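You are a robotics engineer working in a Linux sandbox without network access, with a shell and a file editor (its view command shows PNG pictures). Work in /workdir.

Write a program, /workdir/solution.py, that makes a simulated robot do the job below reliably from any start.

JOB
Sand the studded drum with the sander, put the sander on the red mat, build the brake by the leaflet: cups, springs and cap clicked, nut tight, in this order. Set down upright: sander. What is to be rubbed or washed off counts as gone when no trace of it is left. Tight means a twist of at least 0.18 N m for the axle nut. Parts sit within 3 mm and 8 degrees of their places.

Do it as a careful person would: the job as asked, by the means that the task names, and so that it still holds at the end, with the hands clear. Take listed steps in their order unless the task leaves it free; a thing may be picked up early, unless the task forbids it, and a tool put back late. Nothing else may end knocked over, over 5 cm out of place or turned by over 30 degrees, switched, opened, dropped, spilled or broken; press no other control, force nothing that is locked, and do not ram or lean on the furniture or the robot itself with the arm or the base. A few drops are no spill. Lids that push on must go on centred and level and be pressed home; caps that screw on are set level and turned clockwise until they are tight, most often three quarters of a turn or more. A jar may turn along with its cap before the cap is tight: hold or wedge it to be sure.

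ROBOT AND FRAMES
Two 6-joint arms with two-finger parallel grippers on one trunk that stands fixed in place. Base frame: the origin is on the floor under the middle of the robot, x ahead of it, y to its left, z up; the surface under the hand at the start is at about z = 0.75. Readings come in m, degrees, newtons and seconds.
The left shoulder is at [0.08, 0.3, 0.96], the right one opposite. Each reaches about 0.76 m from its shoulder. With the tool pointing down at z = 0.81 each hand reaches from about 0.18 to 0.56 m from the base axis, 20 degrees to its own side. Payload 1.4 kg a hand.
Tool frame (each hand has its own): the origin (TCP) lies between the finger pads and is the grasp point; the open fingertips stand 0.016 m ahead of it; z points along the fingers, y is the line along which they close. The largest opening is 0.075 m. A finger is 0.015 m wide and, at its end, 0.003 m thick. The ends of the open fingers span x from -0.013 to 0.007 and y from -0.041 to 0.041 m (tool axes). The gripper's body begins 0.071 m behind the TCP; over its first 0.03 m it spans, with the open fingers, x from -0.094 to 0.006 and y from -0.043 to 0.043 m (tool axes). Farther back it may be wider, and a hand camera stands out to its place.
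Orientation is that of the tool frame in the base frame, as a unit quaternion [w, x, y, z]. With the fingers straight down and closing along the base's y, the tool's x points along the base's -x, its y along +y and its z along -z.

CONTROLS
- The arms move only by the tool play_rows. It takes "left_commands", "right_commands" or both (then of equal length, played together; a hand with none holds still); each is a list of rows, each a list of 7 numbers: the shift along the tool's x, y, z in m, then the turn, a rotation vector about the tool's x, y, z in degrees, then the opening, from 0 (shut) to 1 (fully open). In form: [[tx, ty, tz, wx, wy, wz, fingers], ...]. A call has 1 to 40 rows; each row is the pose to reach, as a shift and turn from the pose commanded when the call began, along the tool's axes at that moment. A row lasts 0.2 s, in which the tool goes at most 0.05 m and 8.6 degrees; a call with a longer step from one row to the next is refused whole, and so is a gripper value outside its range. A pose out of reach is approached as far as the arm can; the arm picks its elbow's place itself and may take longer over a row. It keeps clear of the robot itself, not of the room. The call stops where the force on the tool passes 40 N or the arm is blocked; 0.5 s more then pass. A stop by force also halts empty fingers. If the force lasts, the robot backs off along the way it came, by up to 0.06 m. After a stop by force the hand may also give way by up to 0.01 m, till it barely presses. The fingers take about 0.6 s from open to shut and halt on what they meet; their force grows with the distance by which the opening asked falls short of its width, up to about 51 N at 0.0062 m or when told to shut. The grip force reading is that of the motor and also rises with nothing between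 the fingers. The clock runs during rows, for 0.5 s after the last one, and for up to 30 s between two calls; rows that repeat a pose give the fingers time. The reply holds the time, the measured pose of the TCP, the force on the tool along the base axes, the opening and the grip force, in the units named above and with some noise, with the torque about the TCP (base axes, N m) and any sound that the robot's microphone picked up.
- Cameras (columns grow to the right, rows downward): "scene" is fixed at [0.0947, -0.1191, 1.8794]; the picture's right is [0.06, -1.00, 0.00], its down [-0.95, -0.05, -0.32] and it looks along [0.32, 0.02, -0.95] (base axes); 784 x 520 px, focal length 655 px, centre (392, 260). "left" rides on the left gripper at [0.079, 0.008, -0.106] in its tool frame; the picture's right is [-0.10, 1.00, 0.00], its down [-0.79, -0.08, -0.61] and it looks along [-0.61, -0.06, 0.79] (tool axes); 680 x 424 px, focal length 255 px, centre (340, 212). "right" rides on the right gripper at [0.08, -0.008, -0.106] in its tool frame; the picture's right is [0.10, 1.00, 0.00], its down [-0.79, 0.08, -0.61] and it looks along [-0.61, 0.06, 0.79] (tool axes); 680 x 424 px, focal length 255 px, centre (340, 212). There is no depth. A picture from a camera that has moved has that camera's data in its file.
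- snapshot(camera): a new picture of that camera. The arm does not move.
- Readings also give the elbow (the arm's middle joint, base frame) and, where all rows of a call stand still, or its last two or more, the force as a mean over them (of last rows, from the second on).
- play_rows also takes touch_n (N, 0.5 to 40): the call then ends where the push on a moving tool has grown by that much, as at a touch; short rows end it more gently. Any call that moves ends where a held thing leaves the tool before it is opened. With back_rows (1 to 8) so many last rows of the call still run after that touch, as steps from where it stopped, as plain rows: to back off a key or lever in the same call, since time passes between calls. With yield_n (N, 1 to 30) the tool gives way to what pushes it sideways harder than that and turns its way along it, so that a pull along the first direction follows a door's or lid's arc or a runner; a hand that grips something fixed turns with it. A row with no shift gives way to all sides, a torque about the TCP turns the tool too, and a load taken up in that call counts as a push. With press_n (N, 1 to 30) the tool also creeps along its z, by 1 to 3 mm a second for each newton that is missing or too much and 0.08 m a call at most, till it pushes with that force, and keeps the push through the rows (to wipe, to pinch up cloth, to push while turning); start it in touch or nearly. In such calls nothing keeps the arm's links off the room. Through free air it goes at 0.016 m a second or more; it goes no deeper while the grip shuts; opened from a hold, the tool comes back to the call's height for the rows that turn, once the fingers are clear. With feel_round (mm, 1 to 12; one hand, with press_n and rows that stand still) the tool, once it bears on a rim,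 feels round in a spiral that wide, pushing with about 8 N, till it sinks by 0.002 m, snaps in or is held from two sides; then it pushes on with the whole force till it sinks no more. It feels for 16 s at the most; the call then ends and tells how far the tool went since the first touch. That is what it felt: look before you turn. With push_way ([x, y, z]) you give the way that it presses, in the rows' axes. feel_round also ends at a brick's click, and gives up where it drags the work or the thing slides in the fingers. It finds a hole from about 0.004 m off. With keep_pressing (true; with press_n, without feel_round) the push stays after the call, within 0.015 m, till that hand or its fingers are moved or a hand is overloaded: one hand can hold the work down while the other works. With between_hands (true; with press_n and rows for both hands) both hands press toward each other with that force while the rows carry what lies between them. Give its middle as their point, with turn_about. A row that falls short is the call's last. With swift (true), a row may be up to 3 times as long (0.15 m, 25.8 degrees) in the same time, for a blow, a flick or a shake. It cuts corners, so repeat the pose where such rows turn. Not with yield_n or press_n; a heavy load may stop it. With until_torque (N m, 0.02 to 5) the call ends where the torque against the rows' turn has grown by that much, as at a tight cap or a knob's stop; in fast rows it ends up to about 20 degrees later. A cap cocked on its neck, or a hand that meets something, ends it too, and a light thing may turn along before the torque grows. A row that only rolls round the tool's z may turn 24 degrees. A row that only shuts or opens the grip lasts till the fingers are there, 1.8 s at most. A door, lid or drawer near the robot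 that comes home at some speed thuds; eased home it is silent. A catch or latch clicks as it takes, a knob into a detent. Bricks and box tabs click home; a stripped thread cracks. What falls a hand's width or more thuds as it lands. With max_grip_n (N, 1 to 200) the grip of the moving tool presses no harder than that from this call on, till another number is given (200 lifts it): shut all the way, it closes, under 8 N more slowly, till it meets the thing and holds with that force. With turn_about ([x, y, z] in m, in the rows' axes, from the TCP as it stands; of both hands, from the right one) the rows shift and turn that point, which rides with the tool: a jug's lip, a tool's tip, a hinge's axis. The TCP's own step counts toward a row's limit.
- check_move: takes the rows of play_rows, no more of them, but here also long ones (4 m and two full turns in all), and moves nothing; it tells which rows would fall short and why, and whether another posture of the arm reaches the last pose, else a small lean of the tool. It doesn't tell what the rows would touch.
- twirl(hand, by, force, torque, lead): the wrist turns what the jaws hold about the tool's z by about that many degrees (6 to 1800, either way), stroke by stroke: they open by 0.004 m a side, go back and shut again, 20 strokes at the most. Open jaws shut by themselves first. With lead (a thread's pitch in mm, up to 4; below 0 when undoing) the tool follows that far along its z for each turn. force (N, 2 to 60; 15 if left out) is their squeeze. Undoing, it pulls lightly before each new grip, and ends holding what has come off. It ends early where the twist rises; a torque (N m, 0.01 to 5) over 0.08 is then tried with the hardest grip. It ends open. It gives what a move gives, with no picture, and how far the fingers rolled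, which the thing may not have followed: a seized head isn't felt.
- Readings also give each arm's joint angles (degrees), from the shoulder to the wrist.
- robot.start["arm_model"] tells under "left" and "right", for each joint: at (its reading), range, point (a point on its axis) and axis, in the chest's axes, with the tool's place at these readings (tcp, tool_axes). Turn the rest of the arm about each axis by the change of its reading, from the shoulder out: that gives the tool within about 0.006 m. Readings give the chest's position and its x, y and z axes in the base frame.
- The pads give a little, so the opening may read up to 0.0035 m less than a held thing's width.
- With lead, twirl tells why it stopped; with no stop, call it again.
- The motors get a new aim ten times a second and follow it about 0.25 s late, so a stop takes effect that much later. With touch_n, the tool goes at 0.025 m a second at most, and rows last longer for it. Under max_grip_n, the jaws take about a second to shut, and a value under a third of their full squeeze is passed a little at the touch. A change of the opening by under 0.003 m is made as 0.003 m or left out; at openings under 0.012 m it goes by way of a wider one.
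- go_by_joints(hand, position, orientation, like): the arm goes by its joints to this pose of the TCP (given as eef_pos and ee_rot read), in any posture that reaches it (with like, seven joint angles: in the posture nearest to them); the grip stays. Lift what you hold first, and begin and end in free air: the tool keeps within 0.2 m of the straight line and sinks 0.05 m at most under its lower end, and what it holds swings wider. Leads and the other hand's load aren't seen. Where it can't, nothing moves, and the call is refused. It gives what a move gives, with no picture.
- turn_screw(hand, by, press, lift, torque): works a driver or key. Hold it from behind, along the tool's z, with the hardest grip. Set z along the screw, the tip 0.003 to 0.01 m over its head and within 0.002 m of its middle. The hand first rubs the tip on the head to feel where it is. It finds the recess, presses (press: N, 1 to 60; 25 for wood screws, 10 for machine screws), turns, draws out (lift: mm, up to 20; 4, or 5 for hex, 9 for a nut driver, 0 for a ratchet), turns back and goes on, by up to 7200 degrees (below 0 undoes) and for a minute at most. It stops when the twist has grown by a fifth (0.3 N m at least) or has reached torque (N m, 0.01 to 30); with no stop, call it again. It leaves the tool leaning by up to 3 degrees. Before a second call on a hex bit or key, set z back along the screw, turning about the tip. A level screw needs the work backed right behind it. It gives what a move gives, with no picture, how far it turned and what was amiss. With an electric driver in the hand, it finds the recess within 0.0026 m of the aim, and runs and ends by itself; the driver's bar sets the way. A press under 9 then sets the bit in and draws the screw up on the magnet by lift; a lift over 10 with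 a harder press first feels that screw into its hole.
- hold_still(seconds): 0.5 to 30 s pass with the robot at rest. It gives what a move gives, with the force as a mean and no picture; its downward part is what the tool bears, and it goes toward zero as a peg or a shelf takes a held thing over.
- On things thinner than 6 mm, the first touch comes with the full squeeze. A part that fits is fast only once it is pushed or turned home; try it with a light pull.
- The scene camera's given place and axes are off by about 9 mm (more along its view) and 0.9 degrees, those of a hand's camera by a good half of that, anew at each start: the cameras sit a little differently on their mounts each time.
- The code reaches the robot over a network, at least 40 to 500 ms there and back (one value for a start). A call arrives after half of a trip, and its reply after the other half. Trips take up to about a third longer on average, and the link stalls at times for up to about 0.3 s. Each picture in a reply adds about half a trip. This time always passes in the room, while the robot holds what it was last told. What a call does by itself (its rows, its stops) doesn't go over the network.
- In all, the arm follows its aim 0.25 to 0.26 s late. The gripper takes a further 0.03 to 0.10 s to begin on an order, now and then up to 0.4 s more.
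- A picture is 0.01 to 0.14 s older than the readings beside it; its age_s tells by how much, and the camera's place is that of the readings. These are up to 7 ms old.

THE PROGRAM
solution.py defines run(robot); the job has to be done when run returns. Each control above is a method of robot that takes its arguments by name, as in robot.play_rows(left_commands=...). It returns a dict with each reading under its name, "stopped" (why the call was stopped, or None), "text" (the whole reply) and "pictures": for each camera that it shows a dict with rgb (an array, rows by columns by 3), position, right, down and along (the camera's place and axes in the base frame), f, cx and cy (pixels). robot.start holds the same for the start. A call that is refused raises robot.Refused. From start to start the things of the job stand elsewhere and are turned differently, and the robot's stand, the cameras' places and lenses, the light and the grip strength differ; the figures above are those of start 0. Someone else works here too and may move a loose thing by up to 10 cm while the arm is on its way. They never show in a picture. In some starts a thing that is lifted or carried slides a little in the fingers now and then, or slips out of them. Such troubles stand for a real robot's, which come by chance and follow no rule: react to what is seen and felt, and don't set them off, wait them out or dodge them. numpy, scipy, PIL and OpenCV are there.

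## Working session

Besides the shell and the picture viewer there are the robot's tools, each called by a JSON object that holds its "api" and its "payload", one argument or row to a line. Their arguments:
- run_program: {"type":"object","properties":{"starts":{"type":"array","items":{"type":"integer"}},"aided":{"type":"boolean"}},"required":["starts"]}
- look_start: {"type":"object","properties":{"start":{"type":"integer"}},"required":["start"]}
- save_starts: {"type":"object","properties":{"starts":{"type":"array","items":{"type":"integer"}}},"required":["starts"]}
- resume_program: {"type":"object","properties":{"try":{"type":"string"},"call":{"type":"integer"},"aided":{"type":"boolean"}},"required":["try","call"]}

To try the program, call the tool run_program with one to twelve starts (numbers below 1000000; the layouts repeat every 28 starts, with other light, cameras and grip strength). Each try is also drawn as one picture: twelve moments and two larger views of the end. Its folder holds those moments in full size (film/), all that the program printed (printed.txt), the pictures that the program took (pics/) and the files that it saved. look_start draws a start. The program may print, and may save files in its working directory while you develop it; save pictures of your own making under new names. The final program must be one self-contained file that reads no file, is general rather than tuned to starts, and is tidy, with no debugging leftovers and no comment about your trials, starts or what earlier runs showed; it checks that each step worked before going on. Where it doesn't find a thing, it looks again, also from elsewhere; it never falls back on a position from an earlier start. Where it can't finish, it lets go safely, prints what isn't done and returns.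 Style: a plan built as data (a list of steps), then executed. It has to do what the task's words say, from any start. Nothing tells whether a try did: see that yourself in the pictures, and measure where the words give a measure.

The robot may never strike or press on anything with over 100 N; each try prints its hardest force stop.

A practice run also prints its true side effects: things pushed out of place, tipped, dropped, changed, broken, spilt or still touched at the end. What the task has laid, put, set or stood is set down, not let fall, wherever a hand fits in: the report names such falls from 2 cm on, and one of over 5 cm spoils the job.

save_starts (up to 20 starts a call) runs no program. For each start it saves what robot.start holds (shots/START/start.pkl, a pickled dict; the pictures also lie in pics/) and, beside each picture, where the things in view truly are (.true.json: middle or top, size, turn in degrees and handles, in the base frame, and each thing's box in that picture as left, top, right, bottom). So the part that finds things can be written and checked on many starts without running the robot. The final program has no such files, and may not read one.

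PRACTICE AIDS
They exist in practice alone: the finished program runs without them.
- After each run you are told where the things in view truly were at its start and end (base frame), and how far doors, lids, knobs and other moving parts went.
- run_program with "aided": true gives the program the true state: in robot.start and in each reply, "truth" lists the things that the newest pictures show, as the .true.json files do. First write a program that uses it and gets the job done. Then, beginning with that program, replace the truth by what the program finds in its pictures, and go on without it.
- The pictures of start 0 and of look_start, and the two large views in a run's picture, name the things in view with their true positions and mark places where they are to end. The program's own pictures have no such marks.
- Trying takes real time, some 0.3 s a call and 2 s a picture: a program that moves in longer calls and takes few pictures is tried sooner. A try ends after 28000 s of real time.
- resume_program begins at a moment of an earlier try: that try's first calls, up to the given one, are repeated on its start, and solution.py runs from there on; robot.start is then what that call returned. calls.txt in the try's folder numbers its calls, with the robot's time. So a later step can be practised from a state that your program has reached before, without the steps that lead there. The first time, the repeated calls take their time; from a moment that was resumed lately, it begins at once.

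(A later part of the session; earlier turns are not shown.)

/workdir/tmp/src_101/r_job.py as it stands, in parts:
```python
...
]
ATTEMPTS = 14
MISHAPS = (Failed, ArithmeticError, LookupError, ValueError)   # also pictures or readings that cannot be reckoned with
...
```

View /workdir/tmp/m222.png

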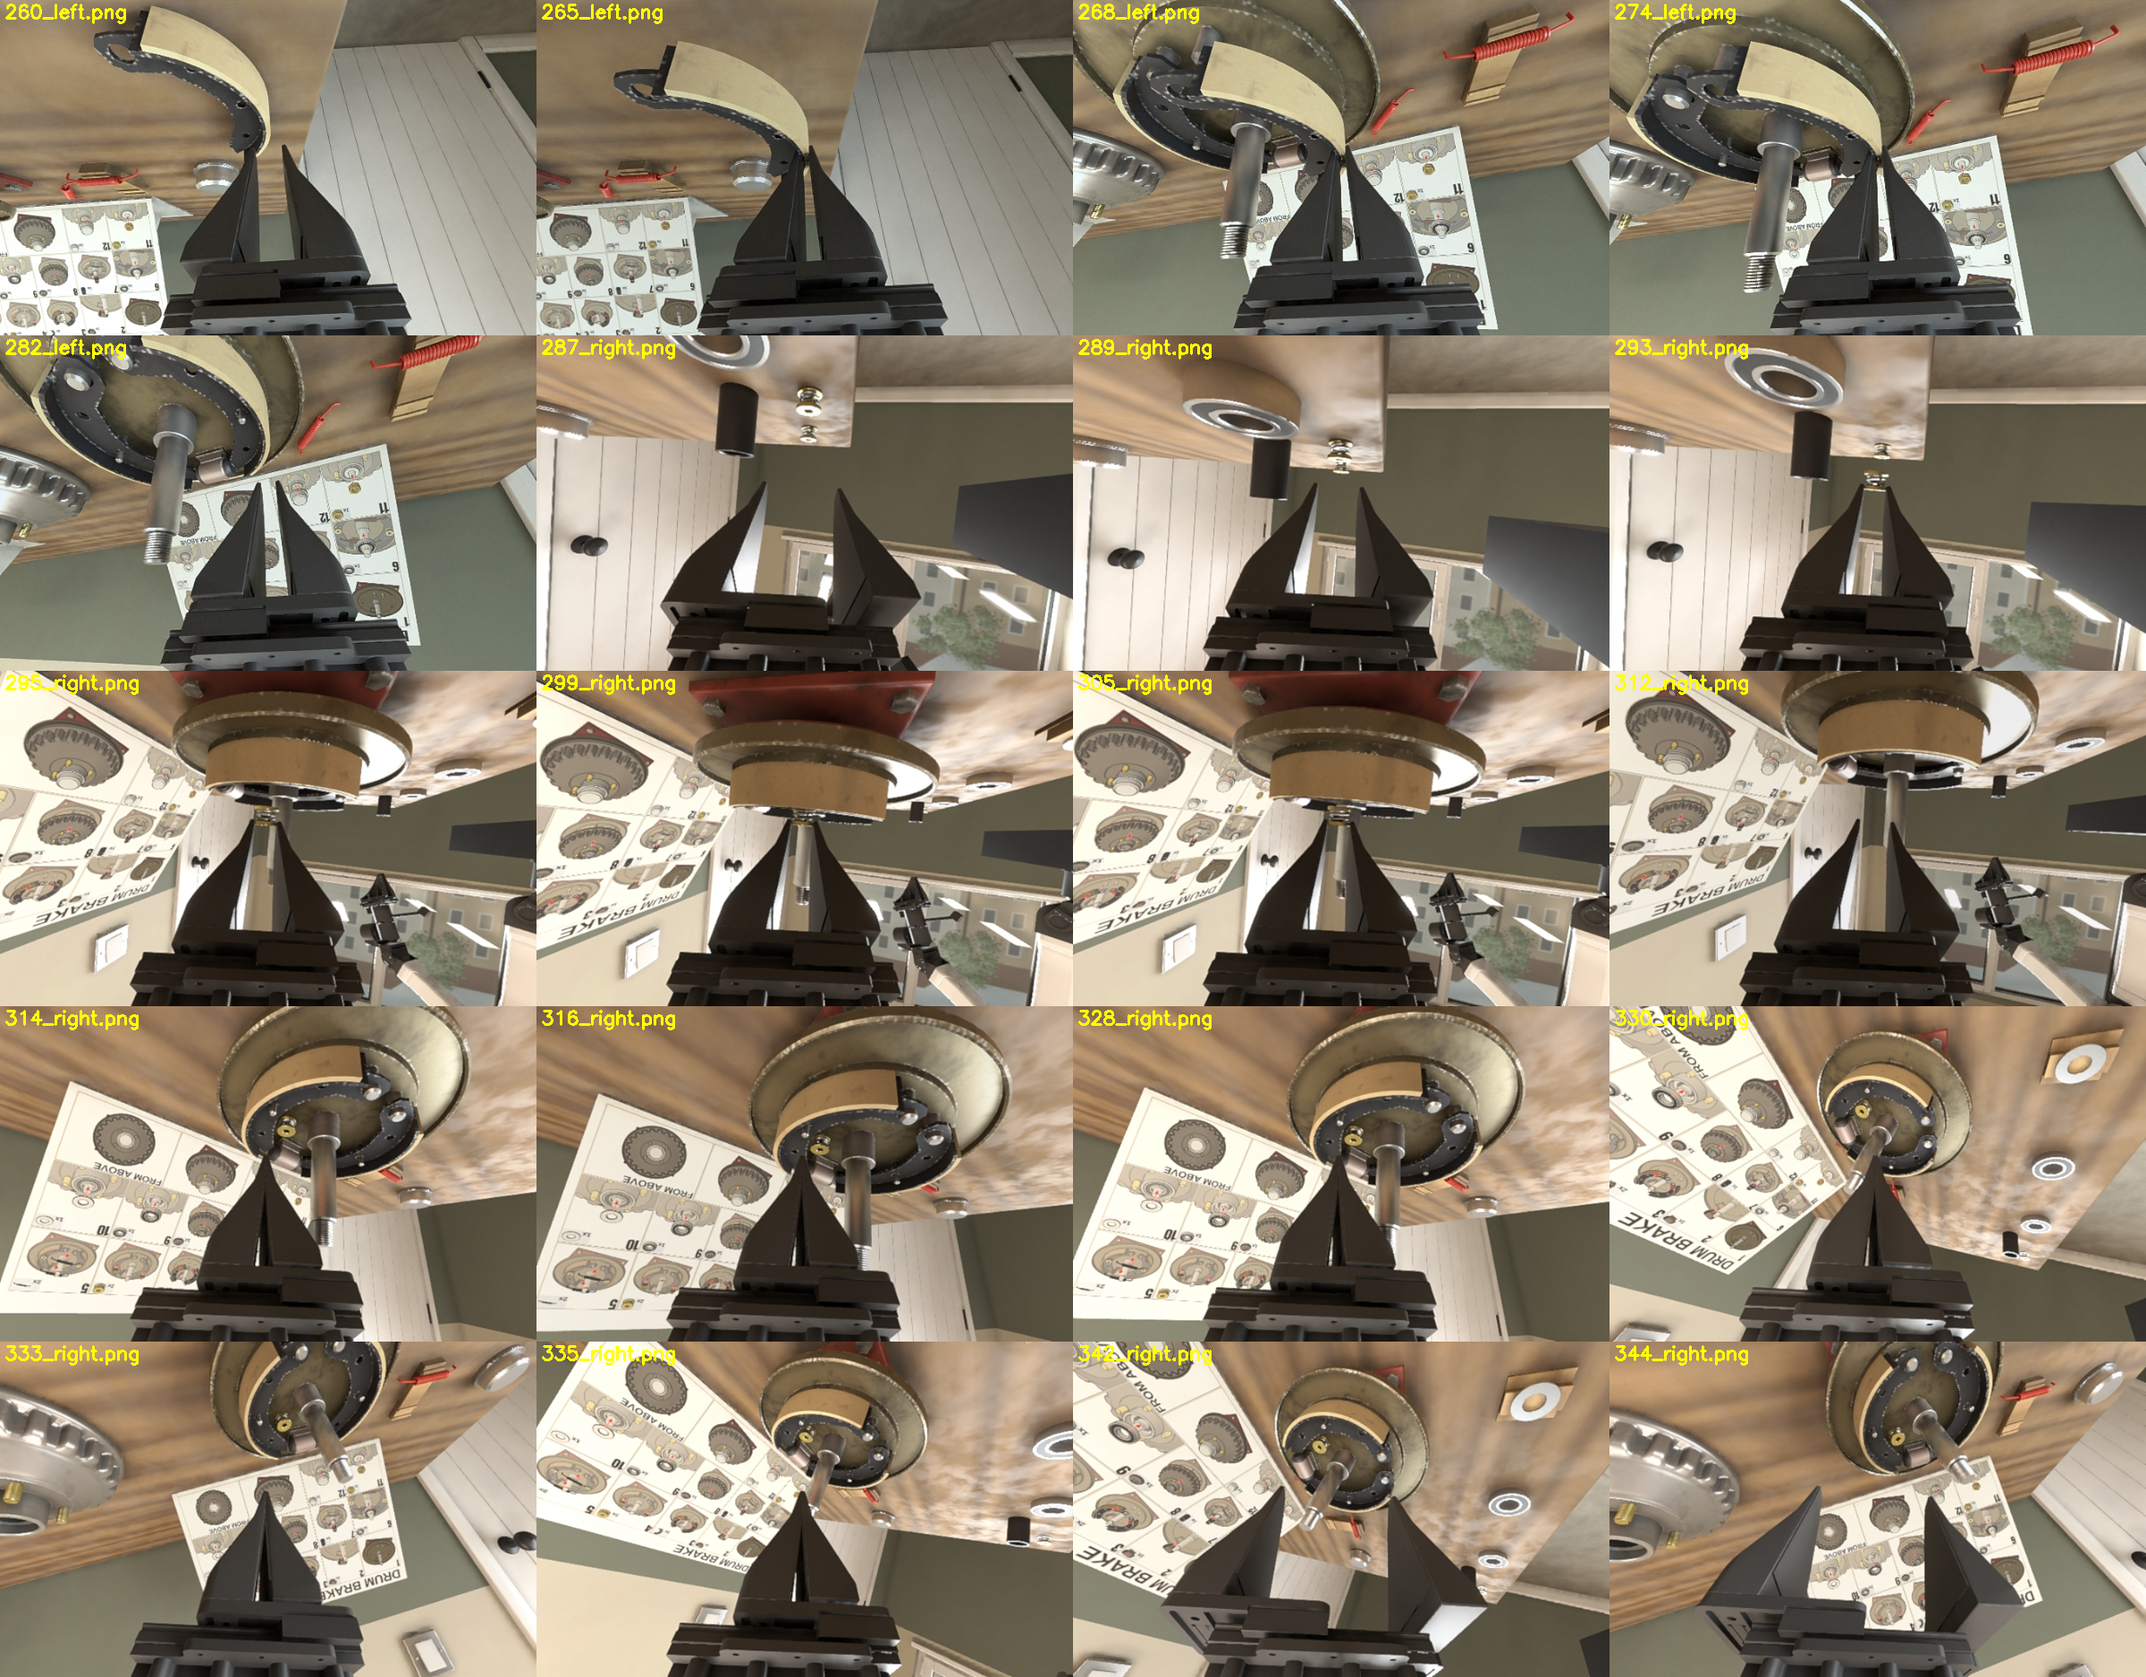

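View /workdir/tmp/m219.png

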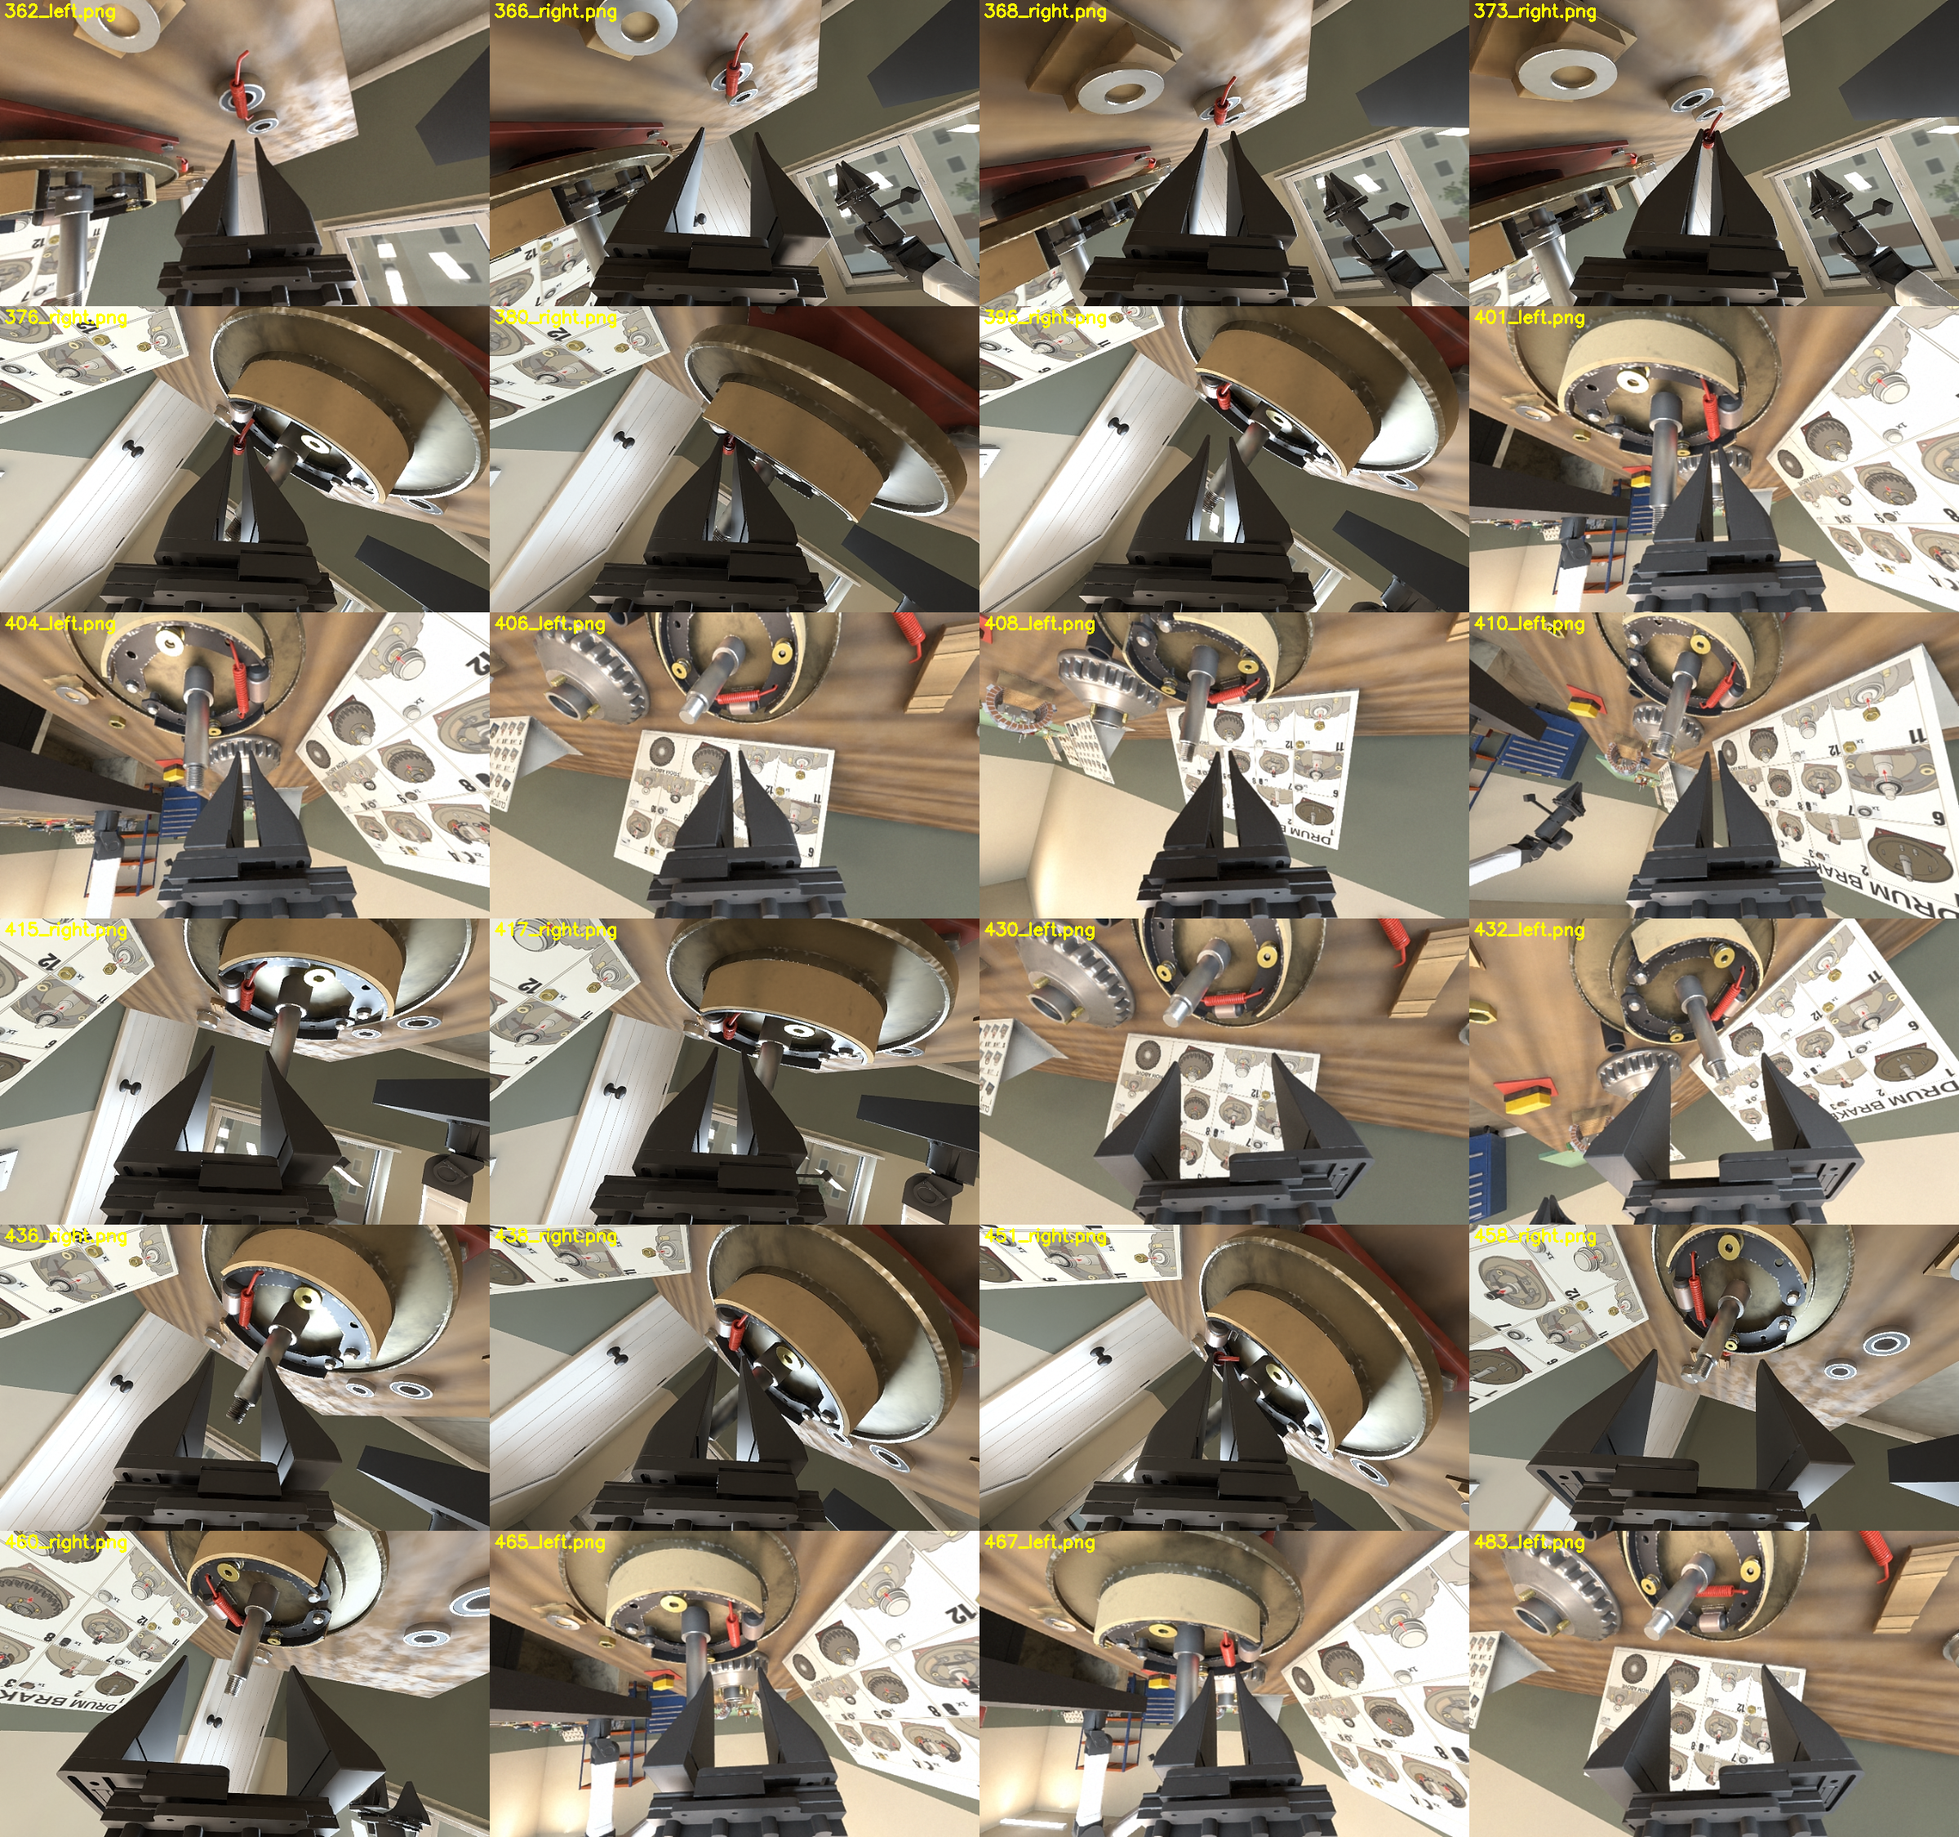

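```bash
cd /workdir && sed -i 's/^ATTEMPTS = 14/ATTEMPTS = 14/' src/r_job.py && cat > tmp/few.py <<'EOF'
ATTEMPTS=7
EOF
cat tmp/build.sh; cat src/dev0.py; tmp/b 11; cat tmp/few.py >> solution.py; tail -5 solution.py
```

```text
#!/bin/bash
cd /workdir; cat src/[a-z]_*.py tmp/harness.py "$@" > solution.py
import numpy as np, time, pickle
from scipy.spatial.transform import Rotation as Rot
import cv2
def quat2R(q): return Rot.from_quat([q[1],q[2],q[3],q[0]]).as_matrix()
def R2quat(R):
    q=Rot.from_matrix(R).as_quat(); return [q[3],q[0],q[1],q[2]]
def rx(a): return Rot.from_euler('x',a,degrees=True).as_matrix()
def ry(a): return Rot.from_euler('y',a,degrees=True).as_matrix()
def rz(a): return Rot.from_euler('z',a,degrees=True).as_matrix()
DOWN=np.diag([-1.,1,-1])
def tool(yaw=0,pitch=0,roll=0): return rz(yaw)@ry(-pitch)@DOWN@rz(roll)
def ik(side,p,R):
    s=1 if side=='left' else -1
    W=np.asarray(p)-0.1664*R[:,2]-0.044*R[:,0]-np.array([0.06,0.3*s,0.96])
    a=np.degrees(np.arctan2(W[1],W[0])); Rl=rz(-a)@R
    z=Rl[:,2]; S=np.degrees(np.arctan2(z[0],z[2]))%360
    M=ry(-S)@Rl
    b=np.degrees(np.arctan2(-M[1,2],M[2,2]))
    N=rx(-b)@M; c=np.degrees(np.arctan2(N[1,0],N[0,0]))
    r=np.hypot(W[0],W[1])-0.02-0.074*np.sin(np.radians(S)); h=W[2]-0.074*np.cos(np.radians(S))
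    d=np.hypot(r,h); l1,l2=0.264,0.2523
    cs=(d*d-l1*l1-l2*l2)/(2*l1*l2)
    if abs(cs)>1: return None
    e=np.degrees(np.arccos(cs))
    q2=np.degrees(np.arctan2(r,h)-np.arctan2(l2*np.sin(np.radians(e)),l1+l2*np.cos(np.radians(e))))
    q3=e+13.78
    return np.array([-s*a,q2,q3,S-q2-q3,90-s*b,-s*c])
def fk(side,q):
    s=1 if side=='left' else -1
    a,q2,q3,q4,b,c=-s*q[0],q[1],q[2],q[3],s*(90-q[4]),-s*q[5]
    S=q2+q3+q4; e=np.radians(q2+q3-13.78); t=np.radians(q2); u=np.radians(S)
    r=0.02+0.264*np.sin(t)+0.2523*np.sin(e)+0.074*np.sin(u); h=0.264*np.cos(t)+0.2523*np.cos(e)+0.074*np.cos(u)
    R=rz(a)@ry(S)@rx(b)@rz(c)
    return np.array([0.06,0.3*s,0.96])+rz(a)@[r,0,h]+R@[0.044,0,0.1664],R
def lookpose(side,target,dist,elev,az=None,roll=0,off=15):
    s=1 if side=='left' else -1
    if az is None: az=np.degrees(np.arctan2(target[1]-0.3*s,target[0]-0.06))
    R=tool(az,elev+off-38,roll)
    ray=R@np.array([-np.sin(np.radians(38-off)),0,np.cos(np.radians(38-off))])
    c=np.array(target)-dist*ray
    return c-R@np.array([0.079,0.008*s,-0.106]),R
!! ATTR belief sum 383
        cell.park_all(); LOG('END ok')
    except Failed as e: LOG('END failed',k,e)
    except Exception: LOG('END crash',_tb.format_exc()[-900:])
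UPTO=11; RESUME=[]
ATTEMPTS=7
```

{"api": "run_program", "payload": {
  "starts": [219,222,223],
  "aided": true
}}

```text
start 219: the program ran to its end; ended at 995 s after 474 calls; force stops 0; side effects: none; picture: runs/102_start219/film.png
truly, at the start (base frame, m): sander middle [0.285, -0.061, 0.768], turned 177.0 degrees; studded drum middle [0.497, -0.168, 0.798], turned 108.0 degrees; red mat top [0.31, -0.22, 0.755], turned -90.0 degrees; wheel cylinder middle [0.317, 0.33, 0.763], turned -131.0 degrees; relined shoe middle [0.436, 0.477, 0.764], turned 117.0 degrees; wheel bearing middle [0.335, 0.256, 0.756], turned -63.0 degrees; relined shoe middle [0.42, 0.369, 0.764], turned -90.0 degrees; wheel bearing middle [0.317, 0.184, 0.756], turned -81.0 degrees; spacer tube middle [0.436, -0.005, 0.772], turned 58.0 degrees; axle washer middle [0.315, 0.085, 0.763], turned -90.0 degrees; hold-down cup middle [0.338, 0.47, 0.756], turned -80.0 degrees; hold-down cup middle [0.258, 0.281, 0.756], turned 168.0 degrees; return spring middle [0.513, 0.272, 0.754], turned -142.0 degrees; return spring middle [0.613, 0.195, 0.754], turned -82.0 degrees; axle nut middle [0.316, 0.012, 0.756], turned 39.0 degrees; cork-lined disc middle [0.405, -0.45, 0.819], turned 0.0 degrees
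truly, at the end (base frame, m): studded drum middle [0.507, -0.175, 0.798], turned 104.0 degrees; wheel cylinder middle [0.551, 0.12, 0.809], turned -89.0 degrees; relined shoe middle [0.495, 0.159, 0.809], turned 90.0 degrees; wheel bearing middle [0.335, 0.256, 0.756], turned -63.0 degrees; relined shoe middle [0.495, 0.081, 0.809], turned -90.0 degrees; wheel bearing middle [0.495, 0.12, 0.827], turned -93.0 degrees; spacer tube middle [0.495, 0.12, 0.855], turned 58.0 degrees; axle washer middle [0.315, 0.085, 0.763], turned -90.0 degrees; hold-down cup middle [0.495, 0.176, 0.817], turned 161.0 degrees; hold-down cup middle [0.495, 0.064, 0.817], turned 165.0 degrees; return spring middle [0.458, 0.12, 0.812], turned 91.0 degrees; return spring middle [0.532, 0.12, 0.812], turned 90.0 degrees; axle nut middle [0.316, 0.012, 0.756], turned 39.0 degrees; dust cap middle [0.629, 0.41, 0.765], turned 38.0 degrees; steel disc middle [0.405, -0.6, 0.818], turned 90.0 degrees; cork-lined disc middle [0.405, -0.57, 0.819], turned 0.0 degrees
click the near spring in: the spring is not where it should be

start 222: the program ran to its end; ended at 1305 s after 600 calls; force stops 1, the hardest at 40 N; side effects: none; picture: runs/102_start222/film.png
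truly, at the start (base frame, m): sander middle [0.357, -0.212, 0.768], turned -152.0 degrees; studded drum middle [0.566, -0.295, 0.798], turned -1.0 degrees; red mat top [0.36, -0.32, 0.755], turned -90.0 degrees; wheel cylinder middle [0.781, 0.299, 0.763], turned -48.0 degrees; relined shoe middle [0.471, 0.394, 0.764], turned 107.0 degrees; wheel bearing middle [0.334, 0.26, 0.756], turned -3.0 degrees; relined shoe middle [0.45, 0.258, 0.764], turned -90.0 degrees; wheel bearing middle [0.348, 0.116, 0.756], turned -31.0 degrees; spacer tube middle [0.361, 0.324, 0.772], turned 168.0 degrees; axle washer middle [0.365, -0.015, 0.763], turned -90.0 degrees; hold-down cup middle [0.323, 0.395, 0.756], turned 93.0 degrees; hold-down cup middle [0.309, 0.325, 0.756], turned -139.0 degrees; return spring middle [0.585, 0.22, 0.762], turned -90.0 degrees; return spring middle [0.653, 0.12, 0.754], turned -36.0 degrees; axle nut middle [0.396, -0.103, 0.756], turned -164.0 degrees; dust cap middle [0.606, 0.357, 0.765], turned 50.0 degrees
truly, at the end (base frame, m): sander middle [0.354, -0.319, 0.773], turned -91.0 degrees; studded drum middle [0.553, -0.308, 0.798], turned -9.0 degrees; red mat top [0.36, -0.32, 0.755], turned -90.0 degrees; wheel cylinder middle [0.601, 0.02, 0.809], turned -89.0 degrees; relined shoe middle [0.544, 0.06, 0.809], turned 91.0 degrees; wheel bearing middle [0.334, 0.26, 0.756], turned -3.0 degrees; relined shoe middle [0.545, -0.019, 0.809], turned -90.0 degrees; wheel bearing middle [0.545, 0.02, 0.827], turned -57.0 degrees; spacer tube middle [0.545, 0.02, 0.855], turned 78.0 degrees; axle washer middle [0.365, -0.015, 0.763], turned -90.0 degrees; hold-down cup middle [0.545, 0.076, 0.817], turned 45.0 degrees; hold-down cup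 middle [0.545, -0.036, 0.817], turned -129.0 degrees; return spring middle [0.508, 0.02, 0.812], turned 90.0 degrees; return spring middle [0.582, 0.02, 0.812], turned 90.0 degrees; axle nut middle [0.396, -0.103, 0.756], turned -164.0 degrees; dust cap middle [0.606, 0.357, 0.765], turned 50.0 degrees
click the far spring in: the spring was out of reach and has been drawn nearer
click the far spring in: the spring was out of reach and has been drawn nearer
click the near spring in: the spring is not where it should be

start 223: the program ran to its end; ended at 1267 s after 638 calls; force stops 0; side effects: none; picture: runs/102_start223/film.png
truly, at the start (base frame, m): sander middle [0.392, -0.074, 0.768], turned 44.0 degrees; studded drum middle [0.579, -0.204, 0.798], turned -42.0 degrees; red mat top [0.41, -0.22, 0.755], turned -90.0 degrees; wheel cylinder middle [0.405, 0.217, 0.763], turned 103.0 degrees; relined shoe middle [0.468, 0.487, 0.764], turned 94.0 degrees; wheel bearing middle [0.356, 0.509, 0.756], turned 106.0 degrees; relined shoe middle [0.484, 0.395, 0.764], turned -92.0 degrees; wheel bearing middle [0.437, 0.009, 0.756], turned 73.0 degrees; spacer tube middle [0.634, -0.003, 0.772], turned 22.0 degrees; axle washer middle [0.415, 0.085, 0.763], turned -90.0 degrees; hold-down cup middle [0.445, 0.307, 0.756], turned -9.0 degrees; hold-down cup middle [0.407, 0.293, 0.756], turned 12.0 degrees; return spring middle [0.497, 0.23, 0.754], turned -106.0 degrees; return spring middle [0.705, 0.288, 0.754], turned 70.0 degrees; axle nut middle [0.368, 0.041, 0.756], turned 58.0 degrees; dust cap middle [0.616, 0.403, 0.765], turned 104.0 degrees
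truly, at the end (base frame, m): sander middle [0.405, -0.222, 0.773], turned 104.0 degrees; studded drum middle [0.563, -0.146, 0.798], turned -38.0 degrees; red mat top [0.41, -0.22, 0.755], turned -90.0 degrees; wheel cylinder middle [0.651, 0.12, 0.809], turned 90.0 degrees; relined shoe middle [0.595, 0.16, 0.809], turned 90.0 degrees; wheel bearing middle [0.356, 0.509, 0.756], turned 106.0 degrees; relined shoe middle [0.595, 0.082, 0.809], turned -90.0 degrees; wheel bearing middle [0.595, 0.12, 0.827], turned 90.0 degrees; spacer tube middle [0.677, -0.072, 0.772], turned 25.0 degrees; axle washer middle [0.415, 0.085, 0.763], turned -90.0 degrees; hold-down cup middle [0.595, 0.176, 0.817], turned -30.0 degrees; hold-down cup middle [0.595, 0.064, 0.817], turned 15.0 degrees; return spring middle [0.632, 0.12, 0.812], turned 91.0 degrees; return spring middle [0.558, 0.12, 0.812], turned 89.0 degrees; axle nut middle [0.368, 0.041, 0.756], turned 58.0 degrees; dust cap middle [0.616, 0.403, 0.765], turned 104.0 degrees
click the near spring in: the spring was out of reach and has been drawn nearer
click the near spring in: the spring was out of reach and has been drawn nearer
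click the near spring in: the spring was out of reach and has been drawn nearer
click the near spring in: the spring was out of reach and has been drawn nearer
click the near spring in: the spring was out of reach and has been drawn nearer
slide the spacer down the spindle: the spacer is not where it should be
slide the spacer down the spindle: the spacer is out of reach
slide the spacer down the spindle: the spacer is out of reach
slide the spacer down the spindle: the spacer is out of reach
slide the spacer down the spindle: the spacer is out of reach
slide the spacer down the spindle: the spacer is out of reach
slide the spacer down the spindle: the spacer is out of reach
```

```bash
cd /workdir; cat src/n_drum.py | sed -n 1,150p; cat tmp/lg
```

```text
# ---------------------------------------------------------------------------------------------
# The drum is too heavy for one hand. It is slid to where both reach it and carried by two studs.
# ---------------------------------------------------------------------------------------------

STUD_GRASPS = np.array([rz(45) @ shift(STUD) @ rz(180 + skew) @ pinch(68.5, pitch, 12)
                        for skew in (0, -10, 10, -20, 20) for pitch in (53, 57, 61, 66)])   # else the hands come too near each other
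STUD_COSTS = np.repeat([0, 0.05, 0.05, 0.2, 0.2], 4)
BOTH_GRASPS = spins(2)[:, None] @ STUD_GRASPS
CARRY_HEIGHT, DRUM_RADIUS, BORE_FOOT, STUD_GRIP = SPINDLE_TOP + 16, 94.0, 41.0, 76.0
LIFTING_AREA = box(-170, 41, -260, -99)   # in the plate's frame
PAYLOAD, TRIM_RANGE = 13.7, np.array([10, 10, 0, 4, 4, 0])


def carry_plan(cell, drum, places, costs):
    """The best of some places to lift the drum from, with each hand's grasp and the pose to seat it in."""
    rooms = [cell.room(hand, [drum]) for hand in cell.hands]
    seats = cell.plate.pose @ shift(z=DRUM_FOOT) @ spins(36)

    def strains(poses):
        high = poses.copy()
        high[:, 2, 3] = CARRY_HEIGHT
        return np.stack([strain(room.joints(np.stack([poses, high])[:, :, None] @ grasps)).max(0) + STUD_COSTS
                         for room, grasps in zip(rooms, BOTH_GRASPS)], 1)

    picks, ends = strains(places), strains(seats)
    bounds, checked = costs + picks.min(2).sum(1), np.zeros(len(places), bool)
    while bounds.min() < np.inf:
        k = bounds.argmin()
        for room, grasps, own in zip(rooms, BOTH_GRASPS, picks[k]) if not checked[k] else ():
            tools = places[k] @ grasps
            gaps = np.minimum(room.free(tools, 20), room.free(backed(tools, 45), 20))
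            own += np.where(gaps > 6, np.clip(1 - gaps / 20, 0, 1), np.inf)
        both = picks[k] + ends
        turned = np.abs(wrap(angle_of(*seats[:, :2, 0].T) - heading(places[k, :3, 0]))) / 200
        totals = both.min(2).sum(1) + turned
        if checked[k]:
            LOG("carry plan", bounds[k], apply(inv(cell.plate.pose), places[k, :3, 3]), heading(places[k, :3, 0]), both[totals.argmin()].argmin(1), totals.argmin() * 10)
            return places[k], BOTH_GRASPS[[0, 1], both[totals.argmin()].argmin(1)], seats[totals.argmin()]
        bounds[k], checked[k] = costs[k] + totals.min(), True
    return None


def path_gaps(drum, goals, points):
    """How near some points come to the drum on its straight way to each of some spots."""
    ways, points = goals - drum.pose[:2, 3], points - drum.pose[:2, 3]
    shares = np.clip(ways @ points.T / np.maximum(np.square(ways).sum(1, keepdims=True), 1), 0, 1)
    return np.linalg.norm(points - shares[..., None] * ways[:, None], axis=2).min(1) - DRUM_RADIUS


def in_the_way(cell, drum, goals):
    return {thing: path_gaps(drum, goals, apply(thing.pose, thing.kind.points[::len(thing.kind.points) // 400 + 1])[:, :2])
            for thing in cell.things if thing is not drum and not thing.holder}


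def movable(cell, thing):
    return bool(thing.kind.grasps) and np.linalg.norm((thing.pose - cell.the(MAT).pose)[:2, 3]) > 30


def lifting_place(cell, drum):
    """Where to slide the drum to; small things that lie in the way count against a spot."""
    low, high = LIFTING_AREA[[0, 2]]
    spots = apply(cell.plate.pose, np.mgrid[low[0]:high[0]:15, low[1]:high[1]:15, 0:1].reshape(3, -1).T)[:, :2]
    costs = np.linalg.norm(spots - drum.pose[:2, 3], axis=1) / 400
    for thing, gaps in in_the_way(cell, drum, spots).items():
        costs += np.where(gaps > min(10, gaps.max() - 2), np.clip(1 - gaps / 25, 0, 1) / 2, 1.5 if movable(cell, thing) else np.inf)
    spots, costs = spots[costs < np.inf], costs[costs < np.inf]
    turns = np.arange(-45, 315, 10)
    places = np.array([shift(*spot) @ rz(heading(drum.pose[:3, 0]) + turns) for spot in spots]).reshape(-1, 4, 4)
    plan = carry_plan(cell, drum, places, np.add.outer(costs, np.abs(wrap(turns, 90)) / 90).ravel())
    if plan is None:
        raise Hopeless("there is no place where both hands can lift the drum")
    return plan[0] @ rz(-90 * round(heading((inv(drum.pose) @ plan[0])[:3, 0]) / 90))


def slide_drum(cell, drum, goal):
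    """Draws the drum along the bench by its hub."""
    pairs = [(hand, grasp) for hand in cell.hands for grasp in DRUM.grasps]
    holds = Holds({hand: cell.room(hand, [drum]) for hand in cell.hands}, pairs, np.stack([drum.pose, goal])[:, None] @ DRUM.turns,
                  DRUM.spare, [grasp.cost for _, grasp in pairs])
    for turned, pair in zip(*np.unravel_index(holds.costs.sum(0).argsort(None)[:80], holds.costs.shape[1:])):
        hand, grasp = pairs[pair]
        if holds.costs[:, turned, pair].sum() < np.inf and holds.rooms[hand].free(holds.places[:, turned] @ grasp.pose, 70).min() > 6:
            break
    else:
        raise Failed("no hand can slide the drum")
    goal = goal @ DRUM.turns[turned]
    grip(cell, drum, Leg(hand, grasp, drum.pose @ DRUM.turns[turned], goal, True))
    force, hand.bears = 6.0, GRIP_POINT
    for _ in range(40):
        before, rest = drum.pose, pose_step(inv(drum.pose) @ goal) * [1, 1, 0, 0, 0, 1]
        distance = np.linalg.norm(rest[:2])
        LOG("slide", force, rest, hand.force, TT(drum))
        if distance < 6 and abs(rest[5]) < 5:
            break
        level = shift(*before[:2, 3]) @ rz(heading(before[:3, 0]))
        hand.push = force * level[:3, :3] @ rest[:3] / max(distance, 8)
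        step = step_pose(np.r_[rest[:3] * min(1, 15 / distance), 0, 0, np.clip(rest[5], -10, 10)])
        if hand.jump(hand.lead([hand.joints_for(tool_for(hand, level @ step))])[0]):
            break
        moved = np.linalg.norm(pose_step(inv(before) @ drum.pose))
        force = min(force + np.clip((8 - moved) / 5, -1, 1), 13)
    hand.push = np.zeros(3)
    hand.jump(hand.joints.copy())
    let_go(hand, DRUM.spare)
    drum.put(shift(*drum.pose[:2, 3]) @ rz(heading(drum.pose[:3, 0])), RESTING)
    cell.back_off(hand, 50)
    if not cell.look(hand, [drum], 16):
        raise Lost(drum)


class Yoke:
    """Both hands as one holder of the drum."""

    def __init__(self, cell, drum):
        self.cell, self.drum, self.hands, self.trim = cell, drum, cell.hands, np.zeros(6)
        self.place, self.holds = drum.pose, [inv(drum.pose) @ hand.pose for hand in cell.hands]

    def frame(self, x):
        poses, motions = zip(*(hand.frame(x) for hand in self.hands))
        points = [apply(pose, GRIP_POINT) for pose in poses]
        moves = [motion[:3].T + np.cross(np.radians(motion[3:].T), point) for motion, point in zip(motions, points)]
        middle, span = (points[0] + points[1]) / 2, points[0] - points[1]
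        axis, up = unit(span), unit(np.cross(span, poses[1][:3, 1] - poses[0][:3, 1]))
        pose = shift(*middle)
        pose[:3, :3] = np.c_[axis, np.cross(up, axis), up]
        spin = (np.degrees(np.cross(span, moves[0] - moves[1])) / (span @ span)
                + np.outer(axis @ (motions[0][3:] + motions[1][3:]), axis) / 2)
        return pose, np.c_[(moves[0] + moves[1]) / 2 - np.cross(np.radians(spin), middle), spin].T

    def step(self, goal, calm=True):
        """The hands, in turn, take the aims that bring the drum to a pose; calm: it is left to come to rest."""
        middle = shift(*apply(goal, [0, 0, STUD_GRIP]))
        command, motion = middle @ step_pose(self.trim) @ inv(middle) @ goal, adjoint(goal) @ -pose_step(inv(goal) @ self.drum.pose)
        for hand, hold in zip(self.hands, self.holds):
            way = np.linalg.solve(screws(hand.side, link_poses(hand.side, hand.joints)), motion)
            target = hand.joints_for(command @ hold, np.inf).clip(JOINT_RANGE[0] + 1, JOINT_RANGE[1] - 1)
            hand.ahead = np.clip(0.4 * hand.ahead + 2 * way, -FRICTION, FRICTION)
            trouble = hand.jump(target + hand.ahead - hand.burden(target) / STIFFNESS)
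            self.cell.other(hand).read(hand.reply)
            if trouble or hand.opening < STUD_WIDTH / 2:
                raise Lost(self.drum)
        if calm:
            reply = self.cell.robot.hold_still(seconds=0.5)
            for hand in self.hands:
                hand.read(reply)
        LOG("y", *[p.round(1) for p in [pose_step(inv(self.cell.plate.pose) @ x) for x in (goal, self.drum.pose)]], *[(round(float(h.weight), 1), h.force.round().astype(int).tolist(), int(h.joints[2])) for h in self.hands], TT(self.drum))

    def learn(self, goal, gain=0.5):
#!/bin/bash
# tmp/lg run_start from to [grep] [width]
cd /workdir; awk -v a=$2 -v b=$3 '{match($0,/^\[[0-9]+\]/); n=substr($0,2,RLENGTH-2)+0} n>=a && n<=b' runs/${1%_*}_start${1#*_}/log.txt | grep -v '   T' | grep -E "${4:-.}" | sed -E 's/\.0,/,/g; s/\.0\]/]/g; s/  */ /g; s/\[ /[/g; s/\. / /g; s/, /,/g; s/wheel //g' | cut -c1-${5:-150}
```

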